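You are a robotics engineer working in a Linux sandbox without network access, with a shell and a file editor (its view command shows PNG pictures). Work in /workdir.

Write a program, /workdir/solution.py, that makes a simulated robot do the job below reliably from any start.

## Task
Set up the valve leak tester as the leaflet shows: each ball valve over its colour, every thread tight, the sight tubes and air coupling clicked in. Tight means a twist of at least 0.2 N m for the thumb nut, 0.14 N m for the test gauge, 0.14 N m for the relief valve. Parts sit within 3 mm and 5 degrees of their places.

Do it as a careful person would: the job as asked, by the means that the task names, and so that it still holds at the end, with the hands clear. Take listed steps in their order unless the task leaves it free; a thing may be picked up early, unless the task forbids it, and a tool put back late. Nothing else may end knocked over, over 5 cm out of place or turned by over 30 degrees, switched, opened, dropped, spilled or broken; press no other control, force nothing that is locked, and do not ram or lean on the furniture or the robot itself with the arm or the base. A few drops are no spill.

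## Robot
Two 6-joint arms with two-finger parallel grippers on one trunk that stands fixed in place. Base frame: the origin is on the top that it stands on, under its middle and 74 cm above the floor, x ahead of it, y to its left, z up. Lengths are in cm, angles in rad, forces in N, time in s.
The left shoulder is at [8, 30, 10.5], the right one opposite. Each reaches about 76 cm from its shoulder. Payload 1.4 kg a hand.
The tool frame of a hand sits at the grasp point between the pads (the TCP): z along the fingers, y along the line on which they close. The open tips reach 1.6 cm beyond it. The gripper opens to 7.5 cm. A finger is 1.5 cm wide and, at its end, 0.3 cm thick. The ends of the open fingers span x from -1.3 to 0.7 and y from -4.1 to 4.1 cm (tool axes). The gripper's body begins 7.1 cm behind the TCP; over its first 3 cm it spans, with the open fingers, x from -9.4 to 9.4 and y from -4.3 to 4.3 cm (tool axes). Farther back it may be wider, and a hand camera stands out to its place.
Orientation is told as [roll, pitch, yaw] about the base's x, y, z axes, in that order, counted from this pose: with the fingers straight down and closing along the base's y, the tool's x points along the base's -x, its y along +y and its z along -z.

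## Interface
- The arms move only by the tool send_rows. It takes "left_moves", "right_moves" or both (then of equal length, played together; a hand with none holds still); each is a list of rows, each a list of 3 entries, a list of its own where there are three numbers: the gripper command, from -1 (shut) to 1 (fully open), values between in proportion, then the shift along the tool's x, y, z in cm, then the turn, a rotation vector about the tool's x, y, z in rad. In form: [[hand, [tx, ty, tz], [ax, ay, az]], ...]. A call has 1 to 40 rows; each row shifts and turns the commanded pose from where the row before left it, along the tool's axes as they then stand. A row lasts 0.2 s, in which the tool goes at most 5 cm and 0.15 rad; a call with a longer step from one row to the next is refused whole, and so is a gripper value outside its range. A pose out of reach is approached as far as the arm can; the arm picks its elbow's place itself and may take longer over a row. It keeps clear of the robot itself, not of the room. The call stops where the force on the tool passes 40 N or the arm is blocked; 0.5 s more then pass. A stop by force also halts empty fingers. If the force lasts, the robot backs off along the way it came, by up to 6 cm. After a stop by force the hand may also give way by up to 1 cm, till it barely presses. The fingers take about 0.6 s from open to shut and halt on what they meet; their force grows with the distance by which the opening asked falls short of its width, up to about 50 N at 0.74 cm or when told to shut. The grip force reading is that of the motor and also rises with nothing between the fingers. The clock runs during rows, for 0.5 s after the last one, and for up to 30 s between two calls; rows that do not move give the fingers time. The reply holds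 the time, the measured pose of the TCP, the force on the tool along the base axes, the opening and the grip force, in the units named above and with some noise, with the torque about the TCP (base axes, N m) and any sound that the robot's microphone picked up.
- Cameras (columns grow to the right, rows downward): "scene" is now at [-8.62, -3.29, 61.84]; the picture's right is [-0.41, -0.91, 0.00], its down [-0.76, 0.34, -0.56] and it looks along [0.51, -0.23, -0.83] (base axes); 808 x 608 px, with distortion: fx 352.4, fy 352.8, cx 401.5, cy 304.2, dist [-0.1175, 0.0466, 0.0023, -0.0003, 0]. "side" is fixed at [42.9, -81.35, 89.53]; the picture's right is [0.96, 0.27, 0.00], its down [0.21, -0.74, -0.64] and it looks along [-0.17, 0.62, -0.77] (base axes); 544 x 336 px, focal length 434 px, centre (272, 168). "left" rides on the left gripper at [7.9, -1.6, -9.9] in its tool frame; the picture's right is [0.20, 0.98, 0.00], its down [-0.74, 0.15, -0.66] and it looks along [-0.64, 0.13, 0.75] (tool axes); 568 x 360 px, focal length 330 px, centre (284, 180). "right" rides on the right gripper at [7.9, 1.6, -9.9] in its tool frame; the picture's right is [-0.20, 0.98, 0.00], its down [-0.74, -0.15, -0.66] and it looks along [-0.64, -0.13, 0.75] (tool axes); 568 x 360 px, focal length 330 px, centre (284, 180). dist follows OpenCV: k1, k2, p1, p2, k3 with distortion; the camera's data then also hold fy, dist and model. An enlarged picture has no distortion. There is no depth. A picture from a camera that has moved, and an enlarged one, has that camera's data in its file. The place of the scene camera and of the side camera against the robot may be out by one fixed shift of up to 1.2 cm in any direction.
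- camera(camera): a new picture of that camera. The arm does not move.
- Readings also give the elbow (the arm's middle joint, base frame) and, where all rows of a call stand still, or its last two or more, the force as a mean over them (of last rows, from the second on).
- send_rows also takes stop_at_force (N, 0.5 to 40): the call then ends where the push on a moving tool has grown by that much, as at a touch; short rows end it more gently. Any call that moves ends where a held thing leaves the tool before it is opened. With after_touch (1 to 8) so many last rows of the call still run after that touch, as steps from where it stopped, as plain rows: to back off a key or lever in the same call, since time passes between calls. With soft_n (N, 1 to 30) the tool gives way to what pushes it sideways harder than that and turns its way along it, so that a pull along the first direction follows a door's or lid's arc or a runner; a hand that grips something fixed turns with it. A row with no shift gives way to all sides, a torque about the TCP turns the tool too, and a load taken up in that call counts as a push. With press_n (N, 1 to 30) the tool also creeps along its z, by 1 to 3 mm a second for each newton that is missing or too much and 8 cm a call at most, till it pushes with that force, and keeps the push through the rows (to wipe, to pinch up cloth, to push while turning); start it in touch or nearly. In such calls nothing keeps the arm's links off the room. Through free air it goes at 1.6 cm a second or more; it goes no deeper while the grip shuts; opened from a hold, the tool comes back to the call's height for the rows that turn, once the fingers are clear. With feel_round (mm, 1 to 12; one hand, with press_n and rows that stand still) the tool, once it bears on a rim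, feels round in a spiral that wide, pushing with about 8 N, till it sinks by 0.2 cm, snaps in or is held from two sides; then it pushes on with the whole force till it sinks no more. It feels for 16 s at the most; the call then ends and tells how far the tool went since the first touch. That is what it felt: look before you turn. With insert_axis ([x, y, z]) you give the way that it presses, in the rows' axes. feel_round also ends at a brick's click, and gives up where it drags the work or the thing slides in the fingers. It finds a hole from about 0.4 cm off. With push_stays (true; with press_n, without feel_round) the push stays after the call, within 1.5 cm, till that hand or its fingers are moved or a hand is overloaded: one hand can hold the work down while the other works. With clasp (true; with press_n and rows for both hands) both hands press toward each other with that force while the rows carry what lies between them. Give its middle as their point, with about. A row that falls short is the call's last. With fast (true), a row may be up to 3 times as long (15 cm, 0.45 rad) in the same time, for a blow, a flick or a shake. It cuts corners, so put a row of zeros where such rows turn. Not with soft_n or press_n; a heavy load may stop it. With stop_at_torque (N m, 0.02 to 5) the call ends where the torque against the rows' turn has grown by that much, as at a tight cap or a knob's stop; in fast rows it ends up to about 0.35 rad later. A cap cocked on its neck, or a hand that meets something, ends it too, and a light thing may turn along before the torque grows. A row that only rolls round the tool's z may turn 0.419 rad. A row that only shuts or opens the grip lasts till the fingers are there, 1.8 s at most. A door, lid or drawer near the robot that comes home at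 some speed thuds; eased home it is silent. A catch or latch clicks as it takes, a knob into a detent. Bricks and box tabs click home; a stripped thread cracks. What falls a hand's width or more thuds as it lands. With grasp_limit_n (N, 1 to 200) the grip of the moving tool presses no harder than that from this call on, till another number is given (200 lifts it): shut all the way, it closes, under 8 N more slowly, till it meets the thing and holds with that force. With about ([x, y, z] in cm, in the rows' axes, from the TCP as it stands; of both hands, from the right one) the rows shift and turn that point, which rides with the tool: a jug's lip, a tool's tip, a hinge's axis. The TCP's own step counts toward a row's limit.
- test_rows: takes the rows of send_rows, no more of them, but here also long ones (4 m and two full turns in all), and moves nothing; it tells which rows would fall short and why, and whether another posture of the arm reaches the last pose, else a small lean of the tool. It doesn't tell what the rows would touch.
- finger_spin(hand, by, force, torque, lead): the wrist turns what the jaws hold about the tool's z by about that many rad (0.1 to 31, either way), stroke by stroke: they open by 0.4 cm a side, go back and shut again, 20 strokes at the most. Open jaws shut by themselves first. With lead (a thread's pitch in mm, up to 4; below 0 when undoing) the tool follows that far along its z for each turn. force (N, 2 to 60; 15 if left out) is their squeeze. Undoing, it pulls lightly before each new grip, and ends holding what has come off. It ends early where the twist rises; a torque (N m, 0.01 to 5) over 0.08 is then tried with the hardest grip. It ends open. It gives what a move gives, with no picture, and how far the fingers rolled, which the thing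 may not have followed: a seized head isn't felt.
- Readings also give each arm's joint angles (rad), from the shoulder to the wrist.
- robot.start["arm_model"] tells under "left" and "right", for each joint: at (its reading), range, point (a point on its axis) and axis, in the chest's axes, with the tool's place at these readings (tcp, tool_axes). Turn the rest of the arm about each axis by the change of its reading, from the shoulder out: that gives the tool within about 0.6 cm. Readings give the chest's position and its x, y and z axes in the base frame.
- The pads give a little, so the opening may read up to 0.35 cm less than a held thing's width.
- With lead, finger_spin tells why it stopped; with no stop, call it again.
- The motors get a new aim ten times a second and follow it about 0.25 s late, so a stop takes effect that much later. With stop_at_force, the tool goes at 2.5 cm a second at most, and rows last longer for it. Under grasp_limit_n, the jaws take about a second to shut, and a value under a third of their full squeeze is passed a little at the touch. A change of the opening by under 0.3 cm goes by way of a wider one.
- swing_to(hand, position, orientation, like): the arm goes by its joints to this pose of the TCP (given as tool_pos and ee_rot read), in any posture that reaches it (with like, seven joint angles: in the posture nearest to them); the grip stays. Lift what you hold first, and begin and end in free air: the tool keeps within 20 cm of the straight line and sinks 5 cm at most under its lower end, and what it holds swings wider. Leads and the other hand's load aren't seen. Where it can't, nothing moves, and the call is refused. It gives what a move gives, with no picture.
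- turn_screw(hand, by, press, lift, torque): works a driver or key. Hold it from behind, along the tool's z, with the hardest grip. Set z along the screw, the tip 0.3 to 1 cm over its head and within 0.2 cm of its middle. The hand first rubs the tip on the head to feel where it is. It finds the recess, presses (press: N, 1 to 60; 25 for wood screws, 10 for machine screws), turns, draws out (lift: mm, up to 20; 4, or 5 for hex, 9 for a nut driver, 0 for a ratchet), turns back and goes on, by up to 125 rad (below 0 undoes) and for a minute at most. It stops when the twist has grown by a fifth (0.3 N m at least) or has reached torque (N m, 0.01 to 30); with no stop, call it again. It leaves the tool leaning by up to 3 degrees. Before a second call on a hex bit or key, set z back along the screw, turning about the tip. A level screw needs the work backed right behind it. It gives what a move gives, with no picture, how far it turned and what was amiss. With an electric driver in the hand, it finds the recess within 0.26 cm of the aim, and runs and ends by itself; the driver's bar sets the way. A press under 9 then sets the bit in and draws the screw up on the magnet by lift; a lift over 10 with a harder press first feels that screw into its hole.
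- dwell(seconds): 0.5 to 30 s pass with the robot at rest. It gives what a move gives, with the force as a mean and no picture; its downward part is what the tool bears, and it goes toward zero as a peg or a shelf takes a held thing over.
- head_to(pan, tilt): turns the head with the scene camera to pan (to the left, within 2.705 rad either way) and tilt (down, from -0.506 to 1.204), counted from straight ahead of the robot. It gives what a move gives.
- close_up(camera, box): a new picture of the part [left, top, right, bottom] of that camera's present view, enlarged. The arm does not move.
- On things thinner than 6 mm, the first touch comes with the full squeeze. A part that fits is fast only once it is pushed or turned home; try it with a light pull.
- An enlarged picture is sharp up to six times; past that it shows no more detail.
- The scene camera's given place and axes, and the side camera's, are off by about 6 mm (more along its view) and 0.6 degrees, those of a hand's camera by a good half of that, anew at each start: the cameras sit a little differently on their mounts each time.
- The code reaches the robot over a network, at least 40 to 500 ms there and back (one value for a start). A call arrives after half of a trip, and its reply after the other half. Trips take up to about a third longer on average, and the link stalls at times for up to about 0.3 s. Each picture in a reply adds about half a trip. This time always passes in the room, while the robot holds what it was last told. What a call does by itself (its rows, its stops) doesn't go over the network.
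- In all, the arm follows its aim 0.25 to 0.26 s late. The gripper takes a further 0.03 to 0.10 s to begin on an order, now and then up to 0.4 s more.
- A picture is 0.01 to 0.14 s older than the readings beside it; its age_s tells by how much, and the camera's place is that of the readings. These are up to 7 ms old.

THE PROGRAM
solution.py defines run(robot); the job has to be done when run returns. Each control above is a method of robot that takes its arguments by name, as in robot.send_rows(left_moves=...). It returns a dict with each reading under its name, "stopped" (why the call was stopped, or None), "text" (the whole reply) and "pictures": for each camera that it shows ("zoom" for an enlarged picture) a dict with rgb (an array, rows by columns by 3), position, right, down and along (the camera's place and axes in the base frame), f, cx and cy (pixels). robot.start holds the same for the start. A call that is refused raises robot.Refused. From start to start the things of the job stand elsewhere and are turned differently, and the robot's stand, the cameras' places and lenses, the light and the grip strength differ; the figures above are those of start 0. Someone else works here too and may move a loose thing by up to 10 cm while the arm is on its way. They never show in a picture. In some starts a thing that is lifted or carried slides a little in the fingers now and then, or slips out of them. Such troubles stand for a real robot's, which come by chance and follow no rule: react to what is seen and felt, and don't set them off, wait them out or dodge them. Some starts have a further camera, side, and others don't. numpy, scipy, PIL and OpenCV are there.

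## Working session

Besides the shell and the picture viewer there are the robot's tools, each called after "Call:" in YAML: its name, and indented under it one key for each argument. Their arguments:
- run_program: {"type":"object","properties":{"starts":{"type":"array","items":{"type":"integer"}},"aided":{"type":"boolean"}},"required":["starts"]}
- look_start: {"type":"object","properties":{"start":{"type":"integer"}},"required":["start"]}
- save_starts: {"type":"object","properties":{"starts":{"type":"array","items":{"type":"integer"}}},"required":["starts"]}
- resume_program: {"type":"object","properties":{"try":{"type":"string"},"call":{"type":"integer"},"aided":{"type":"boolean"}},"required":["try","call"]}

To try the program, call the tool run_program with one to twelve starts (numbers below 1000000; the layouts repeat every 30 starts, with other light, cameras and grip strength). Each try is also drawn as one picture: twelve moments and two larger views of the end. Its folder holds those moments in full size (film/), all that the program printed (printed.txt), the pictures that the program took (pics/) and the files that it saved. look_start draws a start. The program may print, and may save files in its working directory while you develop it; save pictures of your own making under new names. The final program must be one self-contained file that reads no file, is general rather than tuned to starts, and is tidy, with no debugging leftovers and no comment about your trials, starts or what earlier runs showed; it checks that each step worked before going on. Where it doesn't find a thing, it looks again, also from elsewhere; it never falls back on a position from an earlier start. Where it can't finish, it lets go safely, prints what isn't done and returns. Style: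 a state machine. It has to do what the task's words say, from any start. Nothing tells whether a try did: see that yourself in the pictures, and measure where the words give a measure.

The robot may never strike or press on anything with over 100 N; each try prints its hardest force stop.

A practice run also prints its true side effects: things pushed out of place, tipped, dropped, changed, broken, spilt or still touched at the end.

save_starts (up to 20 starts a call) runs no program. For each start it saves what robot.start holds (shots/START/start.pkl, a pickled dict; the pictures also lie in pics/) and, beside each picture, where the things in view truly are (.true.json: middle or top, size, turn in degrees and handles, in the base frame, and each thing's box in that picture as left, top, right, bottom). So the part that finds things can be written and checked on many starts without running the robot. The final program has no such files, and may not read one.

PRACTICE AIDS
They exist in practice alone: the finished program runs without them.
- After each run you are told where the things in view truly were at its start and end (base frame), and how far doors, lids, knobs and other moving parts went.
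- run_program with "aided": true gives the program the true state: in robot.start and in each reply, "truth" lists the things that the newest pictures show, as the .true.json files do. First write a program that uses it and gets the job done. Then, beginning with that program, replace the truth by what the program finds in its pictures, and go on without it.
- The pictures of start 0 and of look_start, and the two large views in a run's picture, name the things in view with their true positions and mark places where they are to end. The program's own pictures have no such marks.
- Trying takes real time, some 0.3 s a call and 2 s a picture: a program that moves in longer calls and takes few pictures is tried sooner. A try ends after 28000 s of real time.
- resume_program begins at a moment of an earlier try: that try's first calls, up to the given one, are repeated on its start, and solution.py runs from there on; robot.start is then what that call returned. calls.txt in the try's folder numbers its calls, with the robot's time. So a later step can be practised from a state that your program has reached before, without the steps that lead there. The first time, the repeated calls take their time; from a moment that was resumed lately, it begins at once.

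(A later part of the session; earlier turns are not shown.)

```bash
cd /workdir; ls; wc -l src/*.py; cat build.py; cat dev.py; cat full.py
```

```text
base0.py
base1.py
build.py
cal1.py
cal2.py
col0.py
dev.py
dev_fit.py
dev_fit2.py
dev_models.py
exp1.py
exp2.py
exp3.py
exp4.py
exp_drop.py
exp_self.py
exp_spin.py
fin1.py
fin2.py
full.py
geo1.py
geo2.py
ins.py
kin0.py
lag0.py
lag1.py
lg.sh
misses.py
mock.py
mont.py
off.py
par.sh
pics
runs
seats.py
seg.sh
shots
slides.py
solution.py
src
start0
t1.py
t10.py
t11.py
t12.py
t13.py
t14.py
t15.py
t2.py
t3.py
t4.py
t5.py
t6.py
t7.py
t8.py
t9.py
t_col.py
t_find.py
t_self.py
t_self2.py
tmp
truth.py
vis0.py
   164 src/a_head.py
   122 src/b_shape.py
   146 src/c_models.py
   135 src/d_view.py
   364 src/e_world.py
   228 src/f_arm.py
   476 src/g_job.py
   565 src/h_job.py
  2200 total
import glob,sys
parts=sorted(glob.glob('/workdir/src/[a-y]_*.py'))
code=''.join(open(p).read() for p in parts)
if __name__=='__main__':
    extra=''.join('\n\n'+open(f).read() for f in sys.argv[1:])
    open('/workdir/solution.py','w').write(code+extra); print(len((code+extra).splitlines()),'lines')
# ---- development wrapper: logging, overlays, checkpoints
import pickle, os, sys, time, json
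np.set_printoptions(suppress=True,linewidth=220,precision=3)
LOG=open('log.txt','a'); STATE={'n':0,'job':None,'calls':0,'truth':[]}
def note(*a):
    j=STATE['job']; LOG.write(f"[{STATE['calls']} {j.arm.reading['clock'] if j and j.arm else 0:.0f}] "+' '.join(f'{x:.3f}' if isinstance(x,(float,np.floating)) else str(x) for x in a)+'\n'); LOG.flush()
class Spy:
    def __init__(s,r): s._r=r; s.start=r.start; s.Refused=r.Refused; STATE['truth']=r.start.get('truth',[])
    def __getattr__(s,k):
        f=getattr(s._r,k)
        def g(**a):
            r=f(**a); STATE['calls']+=1
            if r.get('truth'): STATE['truth']=r['truth']
            if k not in('camera','close_up'):
                h=STATE['job'].arm.hand; rows=a.get(h+'_moves',[])
                extra=[l for l in r['text'].split('\n') if l and 'joints allow' not in l and not any(l.startswith(p) for p in ('clock','left_','right_','chest','head'))]
                note(' ',k,len(rows) or '',{x:(np.round(y,2).tolist() if isinstance(y,list) else y) for x,y in a.items() if x not in('left_moves','right_moves','hand','position','orientation')} or '','t',r.get('clock'),'F',r.get(h+'_contact_force'),'M',r.get(h+'_moment'),'o',r.get(h+'_opening'),r.get(h+'_gripper_force'),*extra)
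            return r
        return g
_fit=World.fit
def fit(self,view,things,least=.55,keep=True,anew=False):
    before=[apply(inverse(view.eye.pose()),t.place()) for t in things[:1]]; t0=time.process_time()
    q=_fit(self,view,things,least,keep,anew); r=self.rate(view,things)
    if not q and keep and r[2]>=25 and STATE.get('dumps',0)<25 and STATE['job'] is not None:
        STATE['dumps']=STATE.get('dumps',0)+1; _P(open(f'fail_{view.no:03d}_{things[0].name[:5]}.pkl','wb')).dump((STATE['job'],view.picture,view.eye,view.mat,things))
    d=view.eye.pose()[:3,:3]@(apply(inverse(view.eye.pose()),things[0].place())-before[0])
    (things[0].name=='finger' and q>.7) or note('fit',getattr(view,'no',''),things[0].name,len(things),round(q,2),'rate',np.round(r,2),'moved',np.round(d,2),f'{time.process_time()-t0:.1f}s')
    if not hasattr(view,'over'): view.over=cv2.resize(view.rgb[:,:,::-1],None,fx=2,fy=2,interpolation=cv2.INTER_CUBIC)
    if keep:
        for s in self.sights(view,things):
            for p in s.edge_pixels()[0]: cv2.circle(view.over,tuple(np.round(((p+.5)*2-.5)*16).astype(int)),12,(0,255,255) if q else (0,0,255),-1,cv2.LINE_AA,4)
        cv2.imwrite(f'v{view.no:03d}.jpg',view.over)
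    return q
World.fit=fit
_view=View.__init__
def vinit(self,*a): _view(self,*a); self.picture=a[0]; self.no=STATE['n']; STATE['n']+=1
View.__init__=vinit
_send=Arm.send
def send(self,*a,**o):
    goal=self.planned; q0=self.kinematics.from_reading(self.read('joint angles')); want=self.joints; l0=getattr(self,'l0',q0*0); l1=self.lag; ok=_send(self,*a,**o); self.l0=self.lag; open('lag.txt','a').write(json.dumps([x.tolist() for x in (q0,want,self.joints,l0,l1,self.lag)])+'\n'); note('   miss',np.round(self.miss(goal),2),'deg',np.round(np.degrees(turn_of(self.pose()[:3,:3]@goal[:3,:3].T)),1),'lag',(self.lag*1000).round().astype(int),'at',np.round(self.pose()[:3,3],1)); return ok
Arm.send=send
def vs_truth(job):
    names={'valve':'ball valve','plate':'clamp plate','nut':'thumb nut','gauge':'test gauge','relief valve':'relief valve','tube':'sight tube'}; o=[]
    for n in job.world.nodes:
        c=[np.array([*t['centre'][:2],t['foot_top_z'][1]]) for t in STATE['truth'] if t['name']==names.get(n.name)]
        if c:
            p=apply(n.pose(),[0,0,KINDS[n.name].top]); d=min((p-x for x in c),key=norm)
            if norm(d)<2.5: o.append(f'{n.name[:5]}{np.round(d,1).tolist()}')
    note('vs truth',*o)
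class _P(pickle.Pickler):
    def persistent_id(s,o):
        if isinstance(o,Spy): return 'robot'
        if isinstance(o,Kind): return 'kind  '+[k for k,v in KINDS.items() if v is o][0]
        if isinstance(o,type) and globals().get(o.__name__) is o and o.__module__==__name__: return 'class '+o.__name__
def save(job,tag):
    _P(open(f"ck_{STATE['calls']}_{tag}.pkl",'wb')).dump((job,STATE['n'],STATE['calls'])); note('checkpoint',tag)
def restore(robot,path):
    u=pickle.Unpickler(open(path,'rb')); u.persistent_load=lambda k: robot if k=='robot' else KINDS[k[6:]] if k[:4]=='kind' else globals()[k[6:]]
    job,STATE['n'],STATE['calls']=u.load(); STATE['job']=job; return job
_search=search
def search(view,thing,*a):
    t0=time.process_time(); f=_search(view,thing,*a); note('search',view.no,thing.name,[(round(float(q),2),p[:2,3].round(1).tolist()) for q,p in f if q>.4],f'{time.process_time()-t0:.1f}s'); return f
def true_of(name,p):
    c=[t for t in STATE['truth'] if t['name']==name]
    return min(c,key=lambda t:norm(np.array(t['centre'])-p)) if c else None
def guarded(f):
    def run(robot):
        import traceback
        try: f(Spy(robot))
        except Exception as e: note(traceback.format_exc()); print('ERR',repr(e))
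    return run
def look_at(job,tag,size=10):
    v=job.bench.look(); z=job.bench.look_closer(v,job.part.place(),size); cv2.imwrite(f'z_{tag}.png',z.rgb[:,:,::-1])
_run=Job.run
def _wrap(name):
    f=getattr(Job,name)
    def g(self):
        note('STATE',name,self.seat.label if self.steps and self.seat else '')
        if name in('recover','look_for','give_up') or name=='place' and self.seat.label in('clamp plate','thumb nut 1','gauge','air coupling') and not self.setbacks:
            import traceback; name=='place' or note(STATE.get('why','')); save(self,name)
            if name!='place':
                note('TRUTH',[(t['name'],t['centre'],t['yaw'],t['tilt']) for t in STATE['truth']])
        try: return f(self)
        except Exception as e:
            import traceback; note('SETBACK',repr(e),[f'{x.name}:{x.lineno}' for x in traceback.extract_tb(e.__traceback__)[1:]]); raise
    g.__name__=name; setattr(Job,name,g)
for _n in 'survey calibrate find_the_rest read_colours place pick_up carry align insert click let_go run_down tighten look_for recover verify search study lay_down park inspect give_up'.split(): _wrap(_n)
_sh=Job.seated_height
def _seated(self,*a):
    h=_sh(self,*a); note('SEATED',h,self.part.local[:3,3],lean_of(self.part.local)); return h
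Job.seated_height=_seated
_bt=Job.bring_to
def _bring(self,h,free=False):
    _bt(self,h,free); note('OFF',h,self.part.place()-self.seat_pose()[:3,3],'lean',lean_of(self.part.pose()),'held',self.part.local[:3,3])
Job.bring_to=_bring
def _resume(job,first):
    real=Job.step; used=[]
    def once(s):
        if used: return real.fget(s)
        used.append(1); return first
    Job.step=property(once); job.run()
_rec=Bench.recognise
def _recognise(self,view,part,place,guesses=()):
    t0=time.process_time(); close,found=_rec(self,view,part,place,guesses); top=sorted(found,key=lambda p:-p[0])[:4]
    note('RECOGNISE',part.name,np.round(place,1),[(round(float(m),2),round(float(np.degrees(lean_of(p)))),np.round(apply(p,part.shape.middle()),1).tolist()) for m,p in top],f'{time.process_time()-t0:.0f}s')
    if top:
        part.put(None,top[0][1],FIXED); o=close.rgb[:,:,::-1].copy()
        for p in self.world.sights(close,[part])[0].edge_pixels()[0]: cv2.circle(o,tuple(np.round(p*16).astype(int)),12,(0,255,255),-1,cv2.LINE_AA,4)
        cv2.imwrite(f'r{STATE["calls"]:04d}.jpg',o); part.put(None,frame(AWAY),FIXED)
    return close,found
Bench.recognise=_recognise
_bw=Planner.best_way
def _best_way(self,part,seat):
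    t0=time.process_time(); g,st,rest=_bw(self,part,seat)
    if part.fallen:
        tool=st@g.pose; note('WAY lean',np.degrees(lean_of(part.pose())),'at',np.round(part.middle(),1),'grip',np.degrees(np.arctan2(g.pose[0,2],-g.pose[2,2])),g.width,'tool tilt',np.degrees(np.arctan2(-tool[2,0],-tool[2,2])),'cost',self.awkwardness(tool,g.opening,Room(self.bench,part)),'rest',rest is not None and (np.round(rest[:3,3],1),np.degrees(lean_of(rest))),f'{time.process_time()-t0:.0f}s')
    return g,st,rest
Planner.best_way=_best_way
@guarded
def run(robot):
    if RESUME: job=restore(robot,RESUME[0]); job.steps=[(getattr(job,s.__name__),t) for s,t in job.steps]; getattr(job,RESUME[1]); _resume(job,getattr(job,RESUME[1])); return
    job=STATE['job']=Job(robot); job.run()
RESUME=None
```

```bash
cd /workdir; cat src/a_head.py src/b_shape.py
```

```text
"""Sets up the valve leak tester: valves, clamp plate, thumb nuts, fittings, sight tubes.

Lengths are in cm, angles in rad, forces in N.  Every thing has a small edge and colour
model.  A Kalman filter fits these models to the pictures and, along with the places of
the things, learns how far the arm and its camera are from what the motors read.
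"""
from dataclasses import dataclass
from itertools import product

import cv2
import numpy as np
from scipy.optimize import linear_sum_assignment
from scipy.spatial import ConvexHull
from scipy.spatial.transform import Rotation

PI = np.pi
UP = np.array([0., 0., 1.])
FINGERS_DOWN = np.diag([-1., 1., -1.])


# ---------------------------------------------------------------- frames

def rot(vector):
    return cv2.Rodrigues(np.asarray(vector, float))[0]


def rot_x(angle):
    return rot([angle, 0, 0])


def rot_y(angle):
    return rot([0, angle, 0])


def rot_z(angle):
    return rot([0, 0, angle])


def turn_of(matrix):
    return Rotation.from_matrix(matrix).as_rotvec()


def frame(place=(0, 0, 0), axes=np.eye(3)):
    pose = np.eye(4)
    pose[:3, :3], pose[:3, 3] = axes, place
    return pose


def inverse(pose):
    return frame(-pose[:3, :3].T @ pose[:3, 3], pose[:3, :3].T)


def apply(pose, points):
    return np.asarray(points, float) @ pose[:3, :3].T + pose[:3, 3]


def shifted(pose, step):
    return frame(pose[:3, 3] + step, pose[:3, :3])


def norm(vector):
    return np.linalg.norm(vector, axis=-1)


def unit(vector):
    return vector / (norm(vector)[..., None] + 1e-12)


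def tipped_to(axis):
    """The least turn that takes the vertical to this axis."""
    return rot(unit(np.cross(UP, axis) + [1e-9, 0, 0]) * np.arccos(np.clip(axis[2], -1, 1)))


def lean_of(pose):
    """Angle between the z axis of a pose and the vertical."""
    return np.arccos(np.clip(pose[2, 2], -1, 1))


# ---------------------------------------------------------------- kinematics

class Kinematics:
    """Joints: yaw, shoulder, elbow, wrist pitch, wrist yaw, roll; alike for both arms."""
    LOW = np.array([-2.58, -1.535, 0.30, -1.535, 0.035, -2.059])
    HIGH = np.array([2.58, 2.059, 3.054, 1.535, 3.106, 2.059])
    WRIST_TO_TCP = np.array([-4.4, 0, -16.63])
    GIVE = 1 / np.array([8000, 8000, 8000, 1000, 1000, 1000])
    LINK_MASSES = (1.3, 1.0, 0.45, 0.4, 0.7)

    def __init__(self, hand):
        self.side = 1. if hand == 'left' else -1.
        self.base = np.array([6, 30 * self.side, 10.5])

    def from_reading(self, angles):
        q = np.array(angles, float)[[0, 1, 3, 4, 5, 6]]
        q[0] *= -self.side
        q[4] = self.side * (q[4] - PI / 2) + PI / 2
        q[5] *= self.side
        return q

    def chain(self, q):
        """The tool's pose, and a point and the axis of each joint."""
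        column = rot_z(q[0])
        shoulder = self.base + column @ [2, 0, 0]
        upper = column @ rot_y(q[1])
        elbow = shoulder + upper @ [0, 0, 26.4]
        fore = upper @ rot_y(q[2] - PI / 2)
        pitch = elbow + fore @ [24.5, 0, 6.0]
        link = fore @ rot_y(q[3] - PI / 2)
        wrist = pitch + link @ [0, 0, -7.4]
        hand = link @ rot_x(q[4] - PI / 2) @ rot_z(q[5])
        tool = frame(wrist + hand @ self.WRIST_TO_TCP, hand @ FINGERS_DOWN)
        points = np.array([self.base, shoulder, elbow, pitch, wrist, wrist])
        axes = np.array([UP, column[:, 1], column[:, 1], column[:, 1], link[:, 0], hand[:, 2]])
        return tool, points, axes

    def forward(self, q):
        return self.chain(q)[0]

    def solve(self, tool):
        """Joint angles for a pose; the elbow falls below its range if the pose is too far."""
        hand = tool[:3, :3] @ FINGERS_DOWN
        wrist = tool[:3, 3] - hand @ self.WRIST_TO_TCP - self.base
        yaw = np.arctan2(wrist[1], wrist[0])
        local = rot_z(-yaw) @ hand
        pitch = np.arctan2(local[0, 2], local[2, 2])
        out = np.hypot(wrist[0], wrist[1]) - 2 + 7.4 * np.sin(pitch)
        high = wrist[2] + 7.4 * np.cos(pitch)
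        upper, fore = 26.4, np.hypot(24.5, 6)
        bend = np.arccos(np.clip((out ** 2 + high ** 2 - upper ** 2 - fore ** 2) / (2 * upper * fore), -1, 1))
        shoulder = np.arctan2(out, high) - np.arctan2(fore * np.sin(bend), upper + fore * np.cos(bend))
        elbow = bend + np.arctan2(6, 24.5)
        return np.array([yaw, shoulder, elbow, pitch + PI - shoulder - elbow,
                         PI / 2 - np.arcsin(np.clip(local[1, 2], -1, 1)), np.arctan2(local[1, 0], local[1, 1])])

    def margin(self, q):
        return min((q - self.LOW).min(), (self.HIGH - q).min())

    def weight_torques(self, q):
        tool, points, axes = self.chain(q)
        centres = [(points[1] + points[2]) / 2, (points[2] + points[3]) / 2, points[3], points[4],
                   apply(tool, [-3, 0, -9])]
        torques = np.zeros(6)
        for link, (mass, centre) in enumerate(zip(self.LINK_MASSES, centres)):
            lever = (np.cross(centre - points, -0.098 * mass * UP) * axes).sum(1)
            torques[:link + 2] += lever[:link + 2]
        return torques

    def yielding(self, q, force, point):
        """How far the soft joints give way to an upward force on a point of the tool."""
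        tool, points, axes = self.chain(q)
        return self.GIVE * force * np.cross(axes, apply(tool, point) - points)[:, 2]

    def bearing(self, place):
        return np.arctan2(place[1] - self.base[1], place[0] - self.base[0])

    def distance(self, place):
        return norm(np.asarray(place)[:2] - self.base[:2])

    def around(self, bearing, distance, height):
        return np.array([self.base[0] + distance * np.cos(bearing), self.base[1] + distance * np.sin(bearing), height])

    def pose(self, place, yaw=0., tilt=0.):
        """Fingers down, turned by yaw from the outward direction and tipped about the closing line."""
        return frame(place, rot_z(self.bearing(place) + yaw) @ rot_y(-tilt) @ FINGERS_DOWN)


# ---------------------------------------------------------------- models of the things

MAT, GREY, BLACK, ORANGE, GREEN, BLUE, RED, BRASS, ANY_VALVE = range(9)
VALVE_COLOURS = {BLACK: 'black', ORANGE: 'orange', GREEN: 'green'}


def ring(radius, height, centre=(0, 0), count=24):
    angle = (np.arange(count) + .5) * 2 * PI / count
    outward = np.c_[np.cos(angle), np.sin(angle), np.zeros(count)]
    return outward * radius + [*centre, height], outward


class Shape:
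    """Edges, coloured spots and solids of one rigid thing, in its own frame."""

    def __init__(self):
        self.edges = np.zeros((0, 9))     # point, direction, side from which it shows
        self.spots = np.zeros((0, 7))     # point, side from which it shows, colour
        self.walls = []                   # cylinders whose outline shows: x, y, radius, bottom, top
        self.drums = []                   # cylinders that hide what lies behind
        self.bumps = np.zeros((0, 3))     # points that the gripper has to keep away from
        self.blocks = []                  # convex solids, as planes

    def add_edges(self, points, direction, side=(0, 0, 0)):
        self.edges = np.vstack([self.edges, np.hstack(np.broadcast_arrays(points, direction, side))])
        self.bumps = np.vstack([self.bumps, points[::2]])

    def add_spots(self, points, colour, side=UP):
        points, side = np.broadcast_arrays(np.atleast_2d(points), side)
        self.spots = np.vstack([self.spots, np.c_[points, side, np.full(len(points), colour)]])

    def line(self, start, end, count, trim=.4):
        start, end = np.array(start, float), np.array(end, float)
        along = trim + (np.arange(count) + .5) / count * (norm(end - start) - 2 * trim)
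        self.add_edges(start + along[:, None] * unit(end - start), unit(end - start))

    def outline(self, corners, height, counts, trim=.4):
        for start, end, count in zip(corners, corners[1:] + corners[:1], counts):
            self.line([*start, height], [*end, height], count, trim)

    def circle(self, radius, height, centre=(0, 0), count=20, facing=0):
        points, outward = ring(radius, height, centre, count)
        self.add_edges(points, np.cross(UP, outward), outward * facing)

    def solid(self, corners):
        planes = np.unique(np.round(ConvexHull(corners).equations, 5), axis=0)
        self.blocks.append(planes + [0, 0, 0, .03])

    def box(self, xs, ys, zs):
        self.solid([(x, y, z) for x in xs for y in ys for z in zs])

    def slab(self, half_length, half_width, bottom, top, counts, trim):
        corners = [(-half_length, -half_width), (half_length, -half_width),
                   (half_length, half_width), (-half_length, half_width)]
        self.outline(corners, top, counts * 2, trim)
        self.box((-half_length, half_length), (-half_width, half_width), (bottom, top))

    def drum(self, radius, bottom, top, colour=None, centre=(0, 0), count=24, solid=True, rims=(1, 0)):
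        """A cylinder; from above, of each rim the near half (1), far half (-1), all (0) or nothing (None) shows."""
        self.walls.append((*centre, radius, bottom, top))
        self.bumps = np.vstack([self.bumps] + [ring(radius, height, centre, 10)[0] for height in np.arange(top, bottom, -1)])
        if solid:
            self.drums.append((*centre, radius - .03, bottom + .02, top - .02))
        for height, facing in zip((bottom, top), rims):
            if facing is not None:
                self.circle(radius, height, centre, count, facing)
        if colour is not None:
            points, outward = ring(radius, (bottom + top) / 2, centre, 12)
            self.add_spots(points, colour, outward)

    def face(self, radius, height, colour, side=UP, count=10):
        self.add_spots(ring(radius, height, count=count)[0], colour, side)

    def middle(self):
        return (self.bumps[:, 2].min() + self.bumps[:, 2].max()) / 2 * UP

    def radius(self):
        return norm(self.bumps[:, :2]).max()

    def edges_from(self, eye):
        """All edges as seen from a point, with the outlines of the cylinders."""
        edges = [self.edges]
        for x, y, radius, bottom, top in self.walls:
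            to_eye = eye[:2] - [x, y]
            spread = np.arccos(min(1., radius / (norm(to_eye) + 1e-9)))
            count = 1 if top - bottom < .55 else 5
            heights = bottom + (np.arange(count) + 1) / (count + 1) * (top - bottom)
            for angle in np.arctan2(to_eye[1], to_eye[0]) + np.array([-spread, spread]):
                edges.append([[x + radius * np.cos(angle), y + radius * np.sin(angle), z, 0, 0, 1, 0, 0, 0]
                              for z in heights])
        return np.vstack(edges)

    def hides(self, eye, points):
        """Which of the points lie behind this shape, seen from the eye."""
        rays = points - eye + 1e-9
        hidden = np.zeros(len(points), bool)
        for planes in self.blocks:
            slope = rays @ planes[:, :3].T
            reach = -(planes[:, :3] @ eye + planes[:, 3]) / slope
            hidden |= np.where(slope < 0, reach, 0).max(1).clip(0) < np.where(slope > 0, reach, 1).min(1).clip(None, 1)
        for x, y, radius, bottom, top in self.drums:
            offset, square = eye[:2] - [x, y], (rays[:, :2] ** 2).sum(1)
            middle = -(rays[:, :2] @ offset) / square
            half = np.sqrt((middle ** 2 - (offset @ offset - radius ** 2) / square).clip(0))
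            levels = (np.array([[bottom], [top]]) - eye[2]) / rays[:, 2]
            hidden |= np.maximum(middle - half, levels.min(0)).clip(0) < np.minimum(middle + half, levels.max(0)).clip(None, 1)
        return hidden


class Balls(Shape):
    """A part of the robot, as far as it hides things: rows of x, y, z and radius."""

    def __init__(self, balls):
        super().__init__()
        self.balls = balls

    def hides(self, eye, points):
        rays, centres = points - eye, self.balls[:, :3] - eye
        shares = (rays @ centres.T / (rays ** 2).sum(1)[:, None]).clip(0, 1)
        return (norm(shares[..., None] * rays[:, None] - centres) < self.balls[:, 3]).any(1)
```

```bash
cd /workdir; cat src/c_models.py
```

```text
BLOCK_TOP = 2.8
HOLES = [3.6 * (i - 2.5) for i in range(6)]
STUDS = (-13.8, 13.8)
PORTS = {'gauge': (-7.8, 6.4), 'relief valve': (1.0, 6.4), 'coupling': (8.4, 6.4)}
FLANGE = 0.3
PLATE_THICKNESS = 1.2


def manifold_shape():
    """Origin: on the top face, amid the six holes; x towards the air port, y towards the ports."""
    shape = Shape()
    shape.outline([(-15.45, -2.82), (15.45, -2.82), (15.45, 2.82), (10.83, 2.82), (10.83, 8.87),
                   (-10.83, 8.87), (-10.83, 2.82), (-15.45, 2.82)], 0, (60, 12, 9, 12, 44, 12, 9, 12))
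    shape.outline([(-15.63, -2.97), (15.63, -2.97), (15.63, 9.03), (-15.63, 9.03)], -2.07, (0, 16, 30, 16))
    shape.box((-15.45, 15.45), (-2.82, 2.82), (-BLOCK_TOP, 0))
    shape.box((-10.83, 10.83), (0, 8.87), (-BLOCK_TOP, 0))
    for x in HOLES:
        shape.circle(.64, 0, (x, 0))
    for port in PORTS.values():
        shape.circle(.52, 0, port)
    for x in STUDS:
        shape.drum(.385, 0, 3.0, centre=(x, 0), count=12, rims=(1, None))
        shape.circle(.4, -1.77, (np.sign(x) * 13.46, 6.5), 12)
    shape.add_spots([(x, y, 0) for x in np.linspace(-14.5, 14.5, 9) for y in (-2, 2)], GREY)
    shape.add_spots([(x, y, 0) for x in np.linspace(-10, 10, 7) for y in (4.5, 8)], GREY)
    shape.add_spots([(x, y, -2) for x in (-14.7, 14.7) for y in (5, 8.3)], GREY)
    return shape


def plate_shape():
    """Origin: in the middle of the underside."""
    shape = Shape()
    shape.slab(15.2, 2.2, 0, PLATE_THICKNESS, (50, 8), .7)
    for x in HOLES:
        shape.circle(1.025, PLATE_THICKNESS, (x, 0), 24)
    for x in STUDS:
        shape.circle(.43, PLATE_THICKNESS, (x, 0), 16)
    shape.add_spots([(x, y, PLATE_THICKNESS) for x in np.linspace(-14.4, 14.4, 9) for y in (-1.5, 1.5)], RED)
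    return shape


def tray_shape(half_length, half_width, height, pockets):
    """Origin: in the middle of the top face."""
    shape = Shape()
    shape.slab(half_length, half_width, -height, 0, (26, int(4 * half_width)), .6)
    spots = np.array([(x, y, 0) for x in np.linspace(-1, 1, 7) * (half_length - .45)
                      for y in np.linspace(-1, 1, 5 if half_width > 3 else 2) * (half_width - .4)])
    shape.add_spots([spot for spot in spots if norm(np.array(pockets) - spot[:2]).min() > 1.7], GREY)
    return shape


def valve_shape():
    """The turned parts have their origin on the axis, at the shoulder on which they sit."""
    shape = Shape()
    shape.circle(.41, -1.7, count=14, facing=1)
    shape.drum(.59, -1.36, 0, ANY_VALVE, count=16, rims=(None, 1))
    shape.drum(1.325, 0, .24, count=28, rims=(1, -1))
    shape.drum(.645, .24, 1.58, ANY_VALVE, count=16, rims=(1, None))
    shape.circle(.55, 1.67, count=16, facing=-1)
    shape.circle(.16, 1.67, count=12)
    shape.face(1., 0, ANY_VALVE, -UP)
    shape.face(1., .24, ANY_VALVE)
    shape.face(.38, 1.67, ANY_VALVE, count=4)
    return shape


def nut_shape():
    shape = Shape()
    shape.circle(.48, 0, count=20)
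    shape.drum(.77, 0, .61, count=24, rims=(-1, -1))
    shape.drum(1.4, .63, 1.5, BRASS, count=32, rims=(1, None))
    shape.circle(1.38, 1.5, count=32, facing=-1)
    shape.circle(.41, 1.5, count=16)
    shape.face(1.05, .6, BRASS, -UP)
    shape.face(.88, 1.5, BRASS, count=12)
    return shape


def threaded_foot():
    shape = Shape()
    shape.drum(.45, -1., 0, BRASS, count=16, rims=(1, None))
    shape.drum(.75, 0, .78, BRASS, count=12, rims=(None, None))
    return shape


def gauge_shape():
    shape = threaded_foot()
    shape.drum(2.09, .85, 2.8, BLACK, count=40, rims=(1, None))
    shape.circle(2.06, 2.8, count=40, facing=-1)
    shape.circle(1.9, 2.8, count=40)
    shape.face(1.5, .85, BLACK, -UP)
    shape.face(1.1, 2.8, GREY)
    return shape


def relief_shape():
    shape = threaded_foot()
    shape.drum(.66, .78, 1.57, rims=(None, None))
    shape.drum(1.28, 1.57, 2.7, BRASS, count=32)
    shape.drum(.385, 2.7, 3.02, count=12)
    shape.face(1., 1.57, BRASS, -UP)
    shape.face(.85, 2.7, BRASS, count=12)
    return shape


def coupling_shape():
    shape = Shape()
    shape.drum(.44, -1.05, 0, count=12, rims=(1, None))
    shape.drum(.85, 0, 2.07, count=20)
    shape.drum(.8, 2.12, 2.43, BLUE, count=20, rims=(None, 0))
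    shape.circle(.385, 2.43, count=12)
    shape.face(.58, 2.43, BLUE)
    return shape


def tube_shape():
    shape = Shape()
    shape.drum(.98, -.95, 0, BLUE, count=20, rims=(1, None))
    shape.drum(1.275, 0, .85, BLUE, count=28, rims=(1, -1))
    shape.drum(1.03, 4.98, 5.28, count=28, solid=False, rims=(1, -1))
    shape.circle(.78, 5.28, count=24, facing=1)
    shape.circle(.78, 4.98, count=24, facing=-1)
    shape.face(.9, 5.2, BLUE, count=12)
    shape.face(.9, 5.05, BLUE, -UP, count=12)
    shape.bumps = np.vstack([shape.bumps] + [ring(1., height, count=10)[0] for height in (2, 3, 4)])
    return shape


def finger_shape(side):
    """In tool axes, y counted from the finger's inner face."""
    def corners(*points):
        return np.array(points) * [1, side, 1]
    tip_out, knee, heel, root = corners((.56, .3, 1.78), (.6, .76, -.92), (.66, 2.47, -5.14), (.66, 2.47, -5.9))
    tip_in, tip_far, slant, back = corners((.56, 0, 1.78), (-.46, 0, 1.78), (-1.7, .02, .5), (-4.81, .22, -3))
    far_out = corners((-.46, .2, 1.78), (-1.7, .4, .5), (-4.81, 1, -3))
    middle_in, root_in = corners((.59, .12, -.92), (.66, .34, -5.9))
    shape = Shape()
    for start, end, count in ((tip_out, knee, 20), (knee, heel, 30), (tip_in, tip_far, 6), (tip_far, slant, 12),
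                              (slant, back, 30), (tip_in, root_in, 28)):
        shape.line(start, end, count, .15)
    shape.line(tip_out, tip_in, 3, .07)
    shape.solid([tip_out, knee, middle_in, tip_in, tip_far, slant, *far_out[:2]])
    shape.solid([knee, middle_in, heel, root, root_in, slant, back, *far_out[1:]])
    return shape
```

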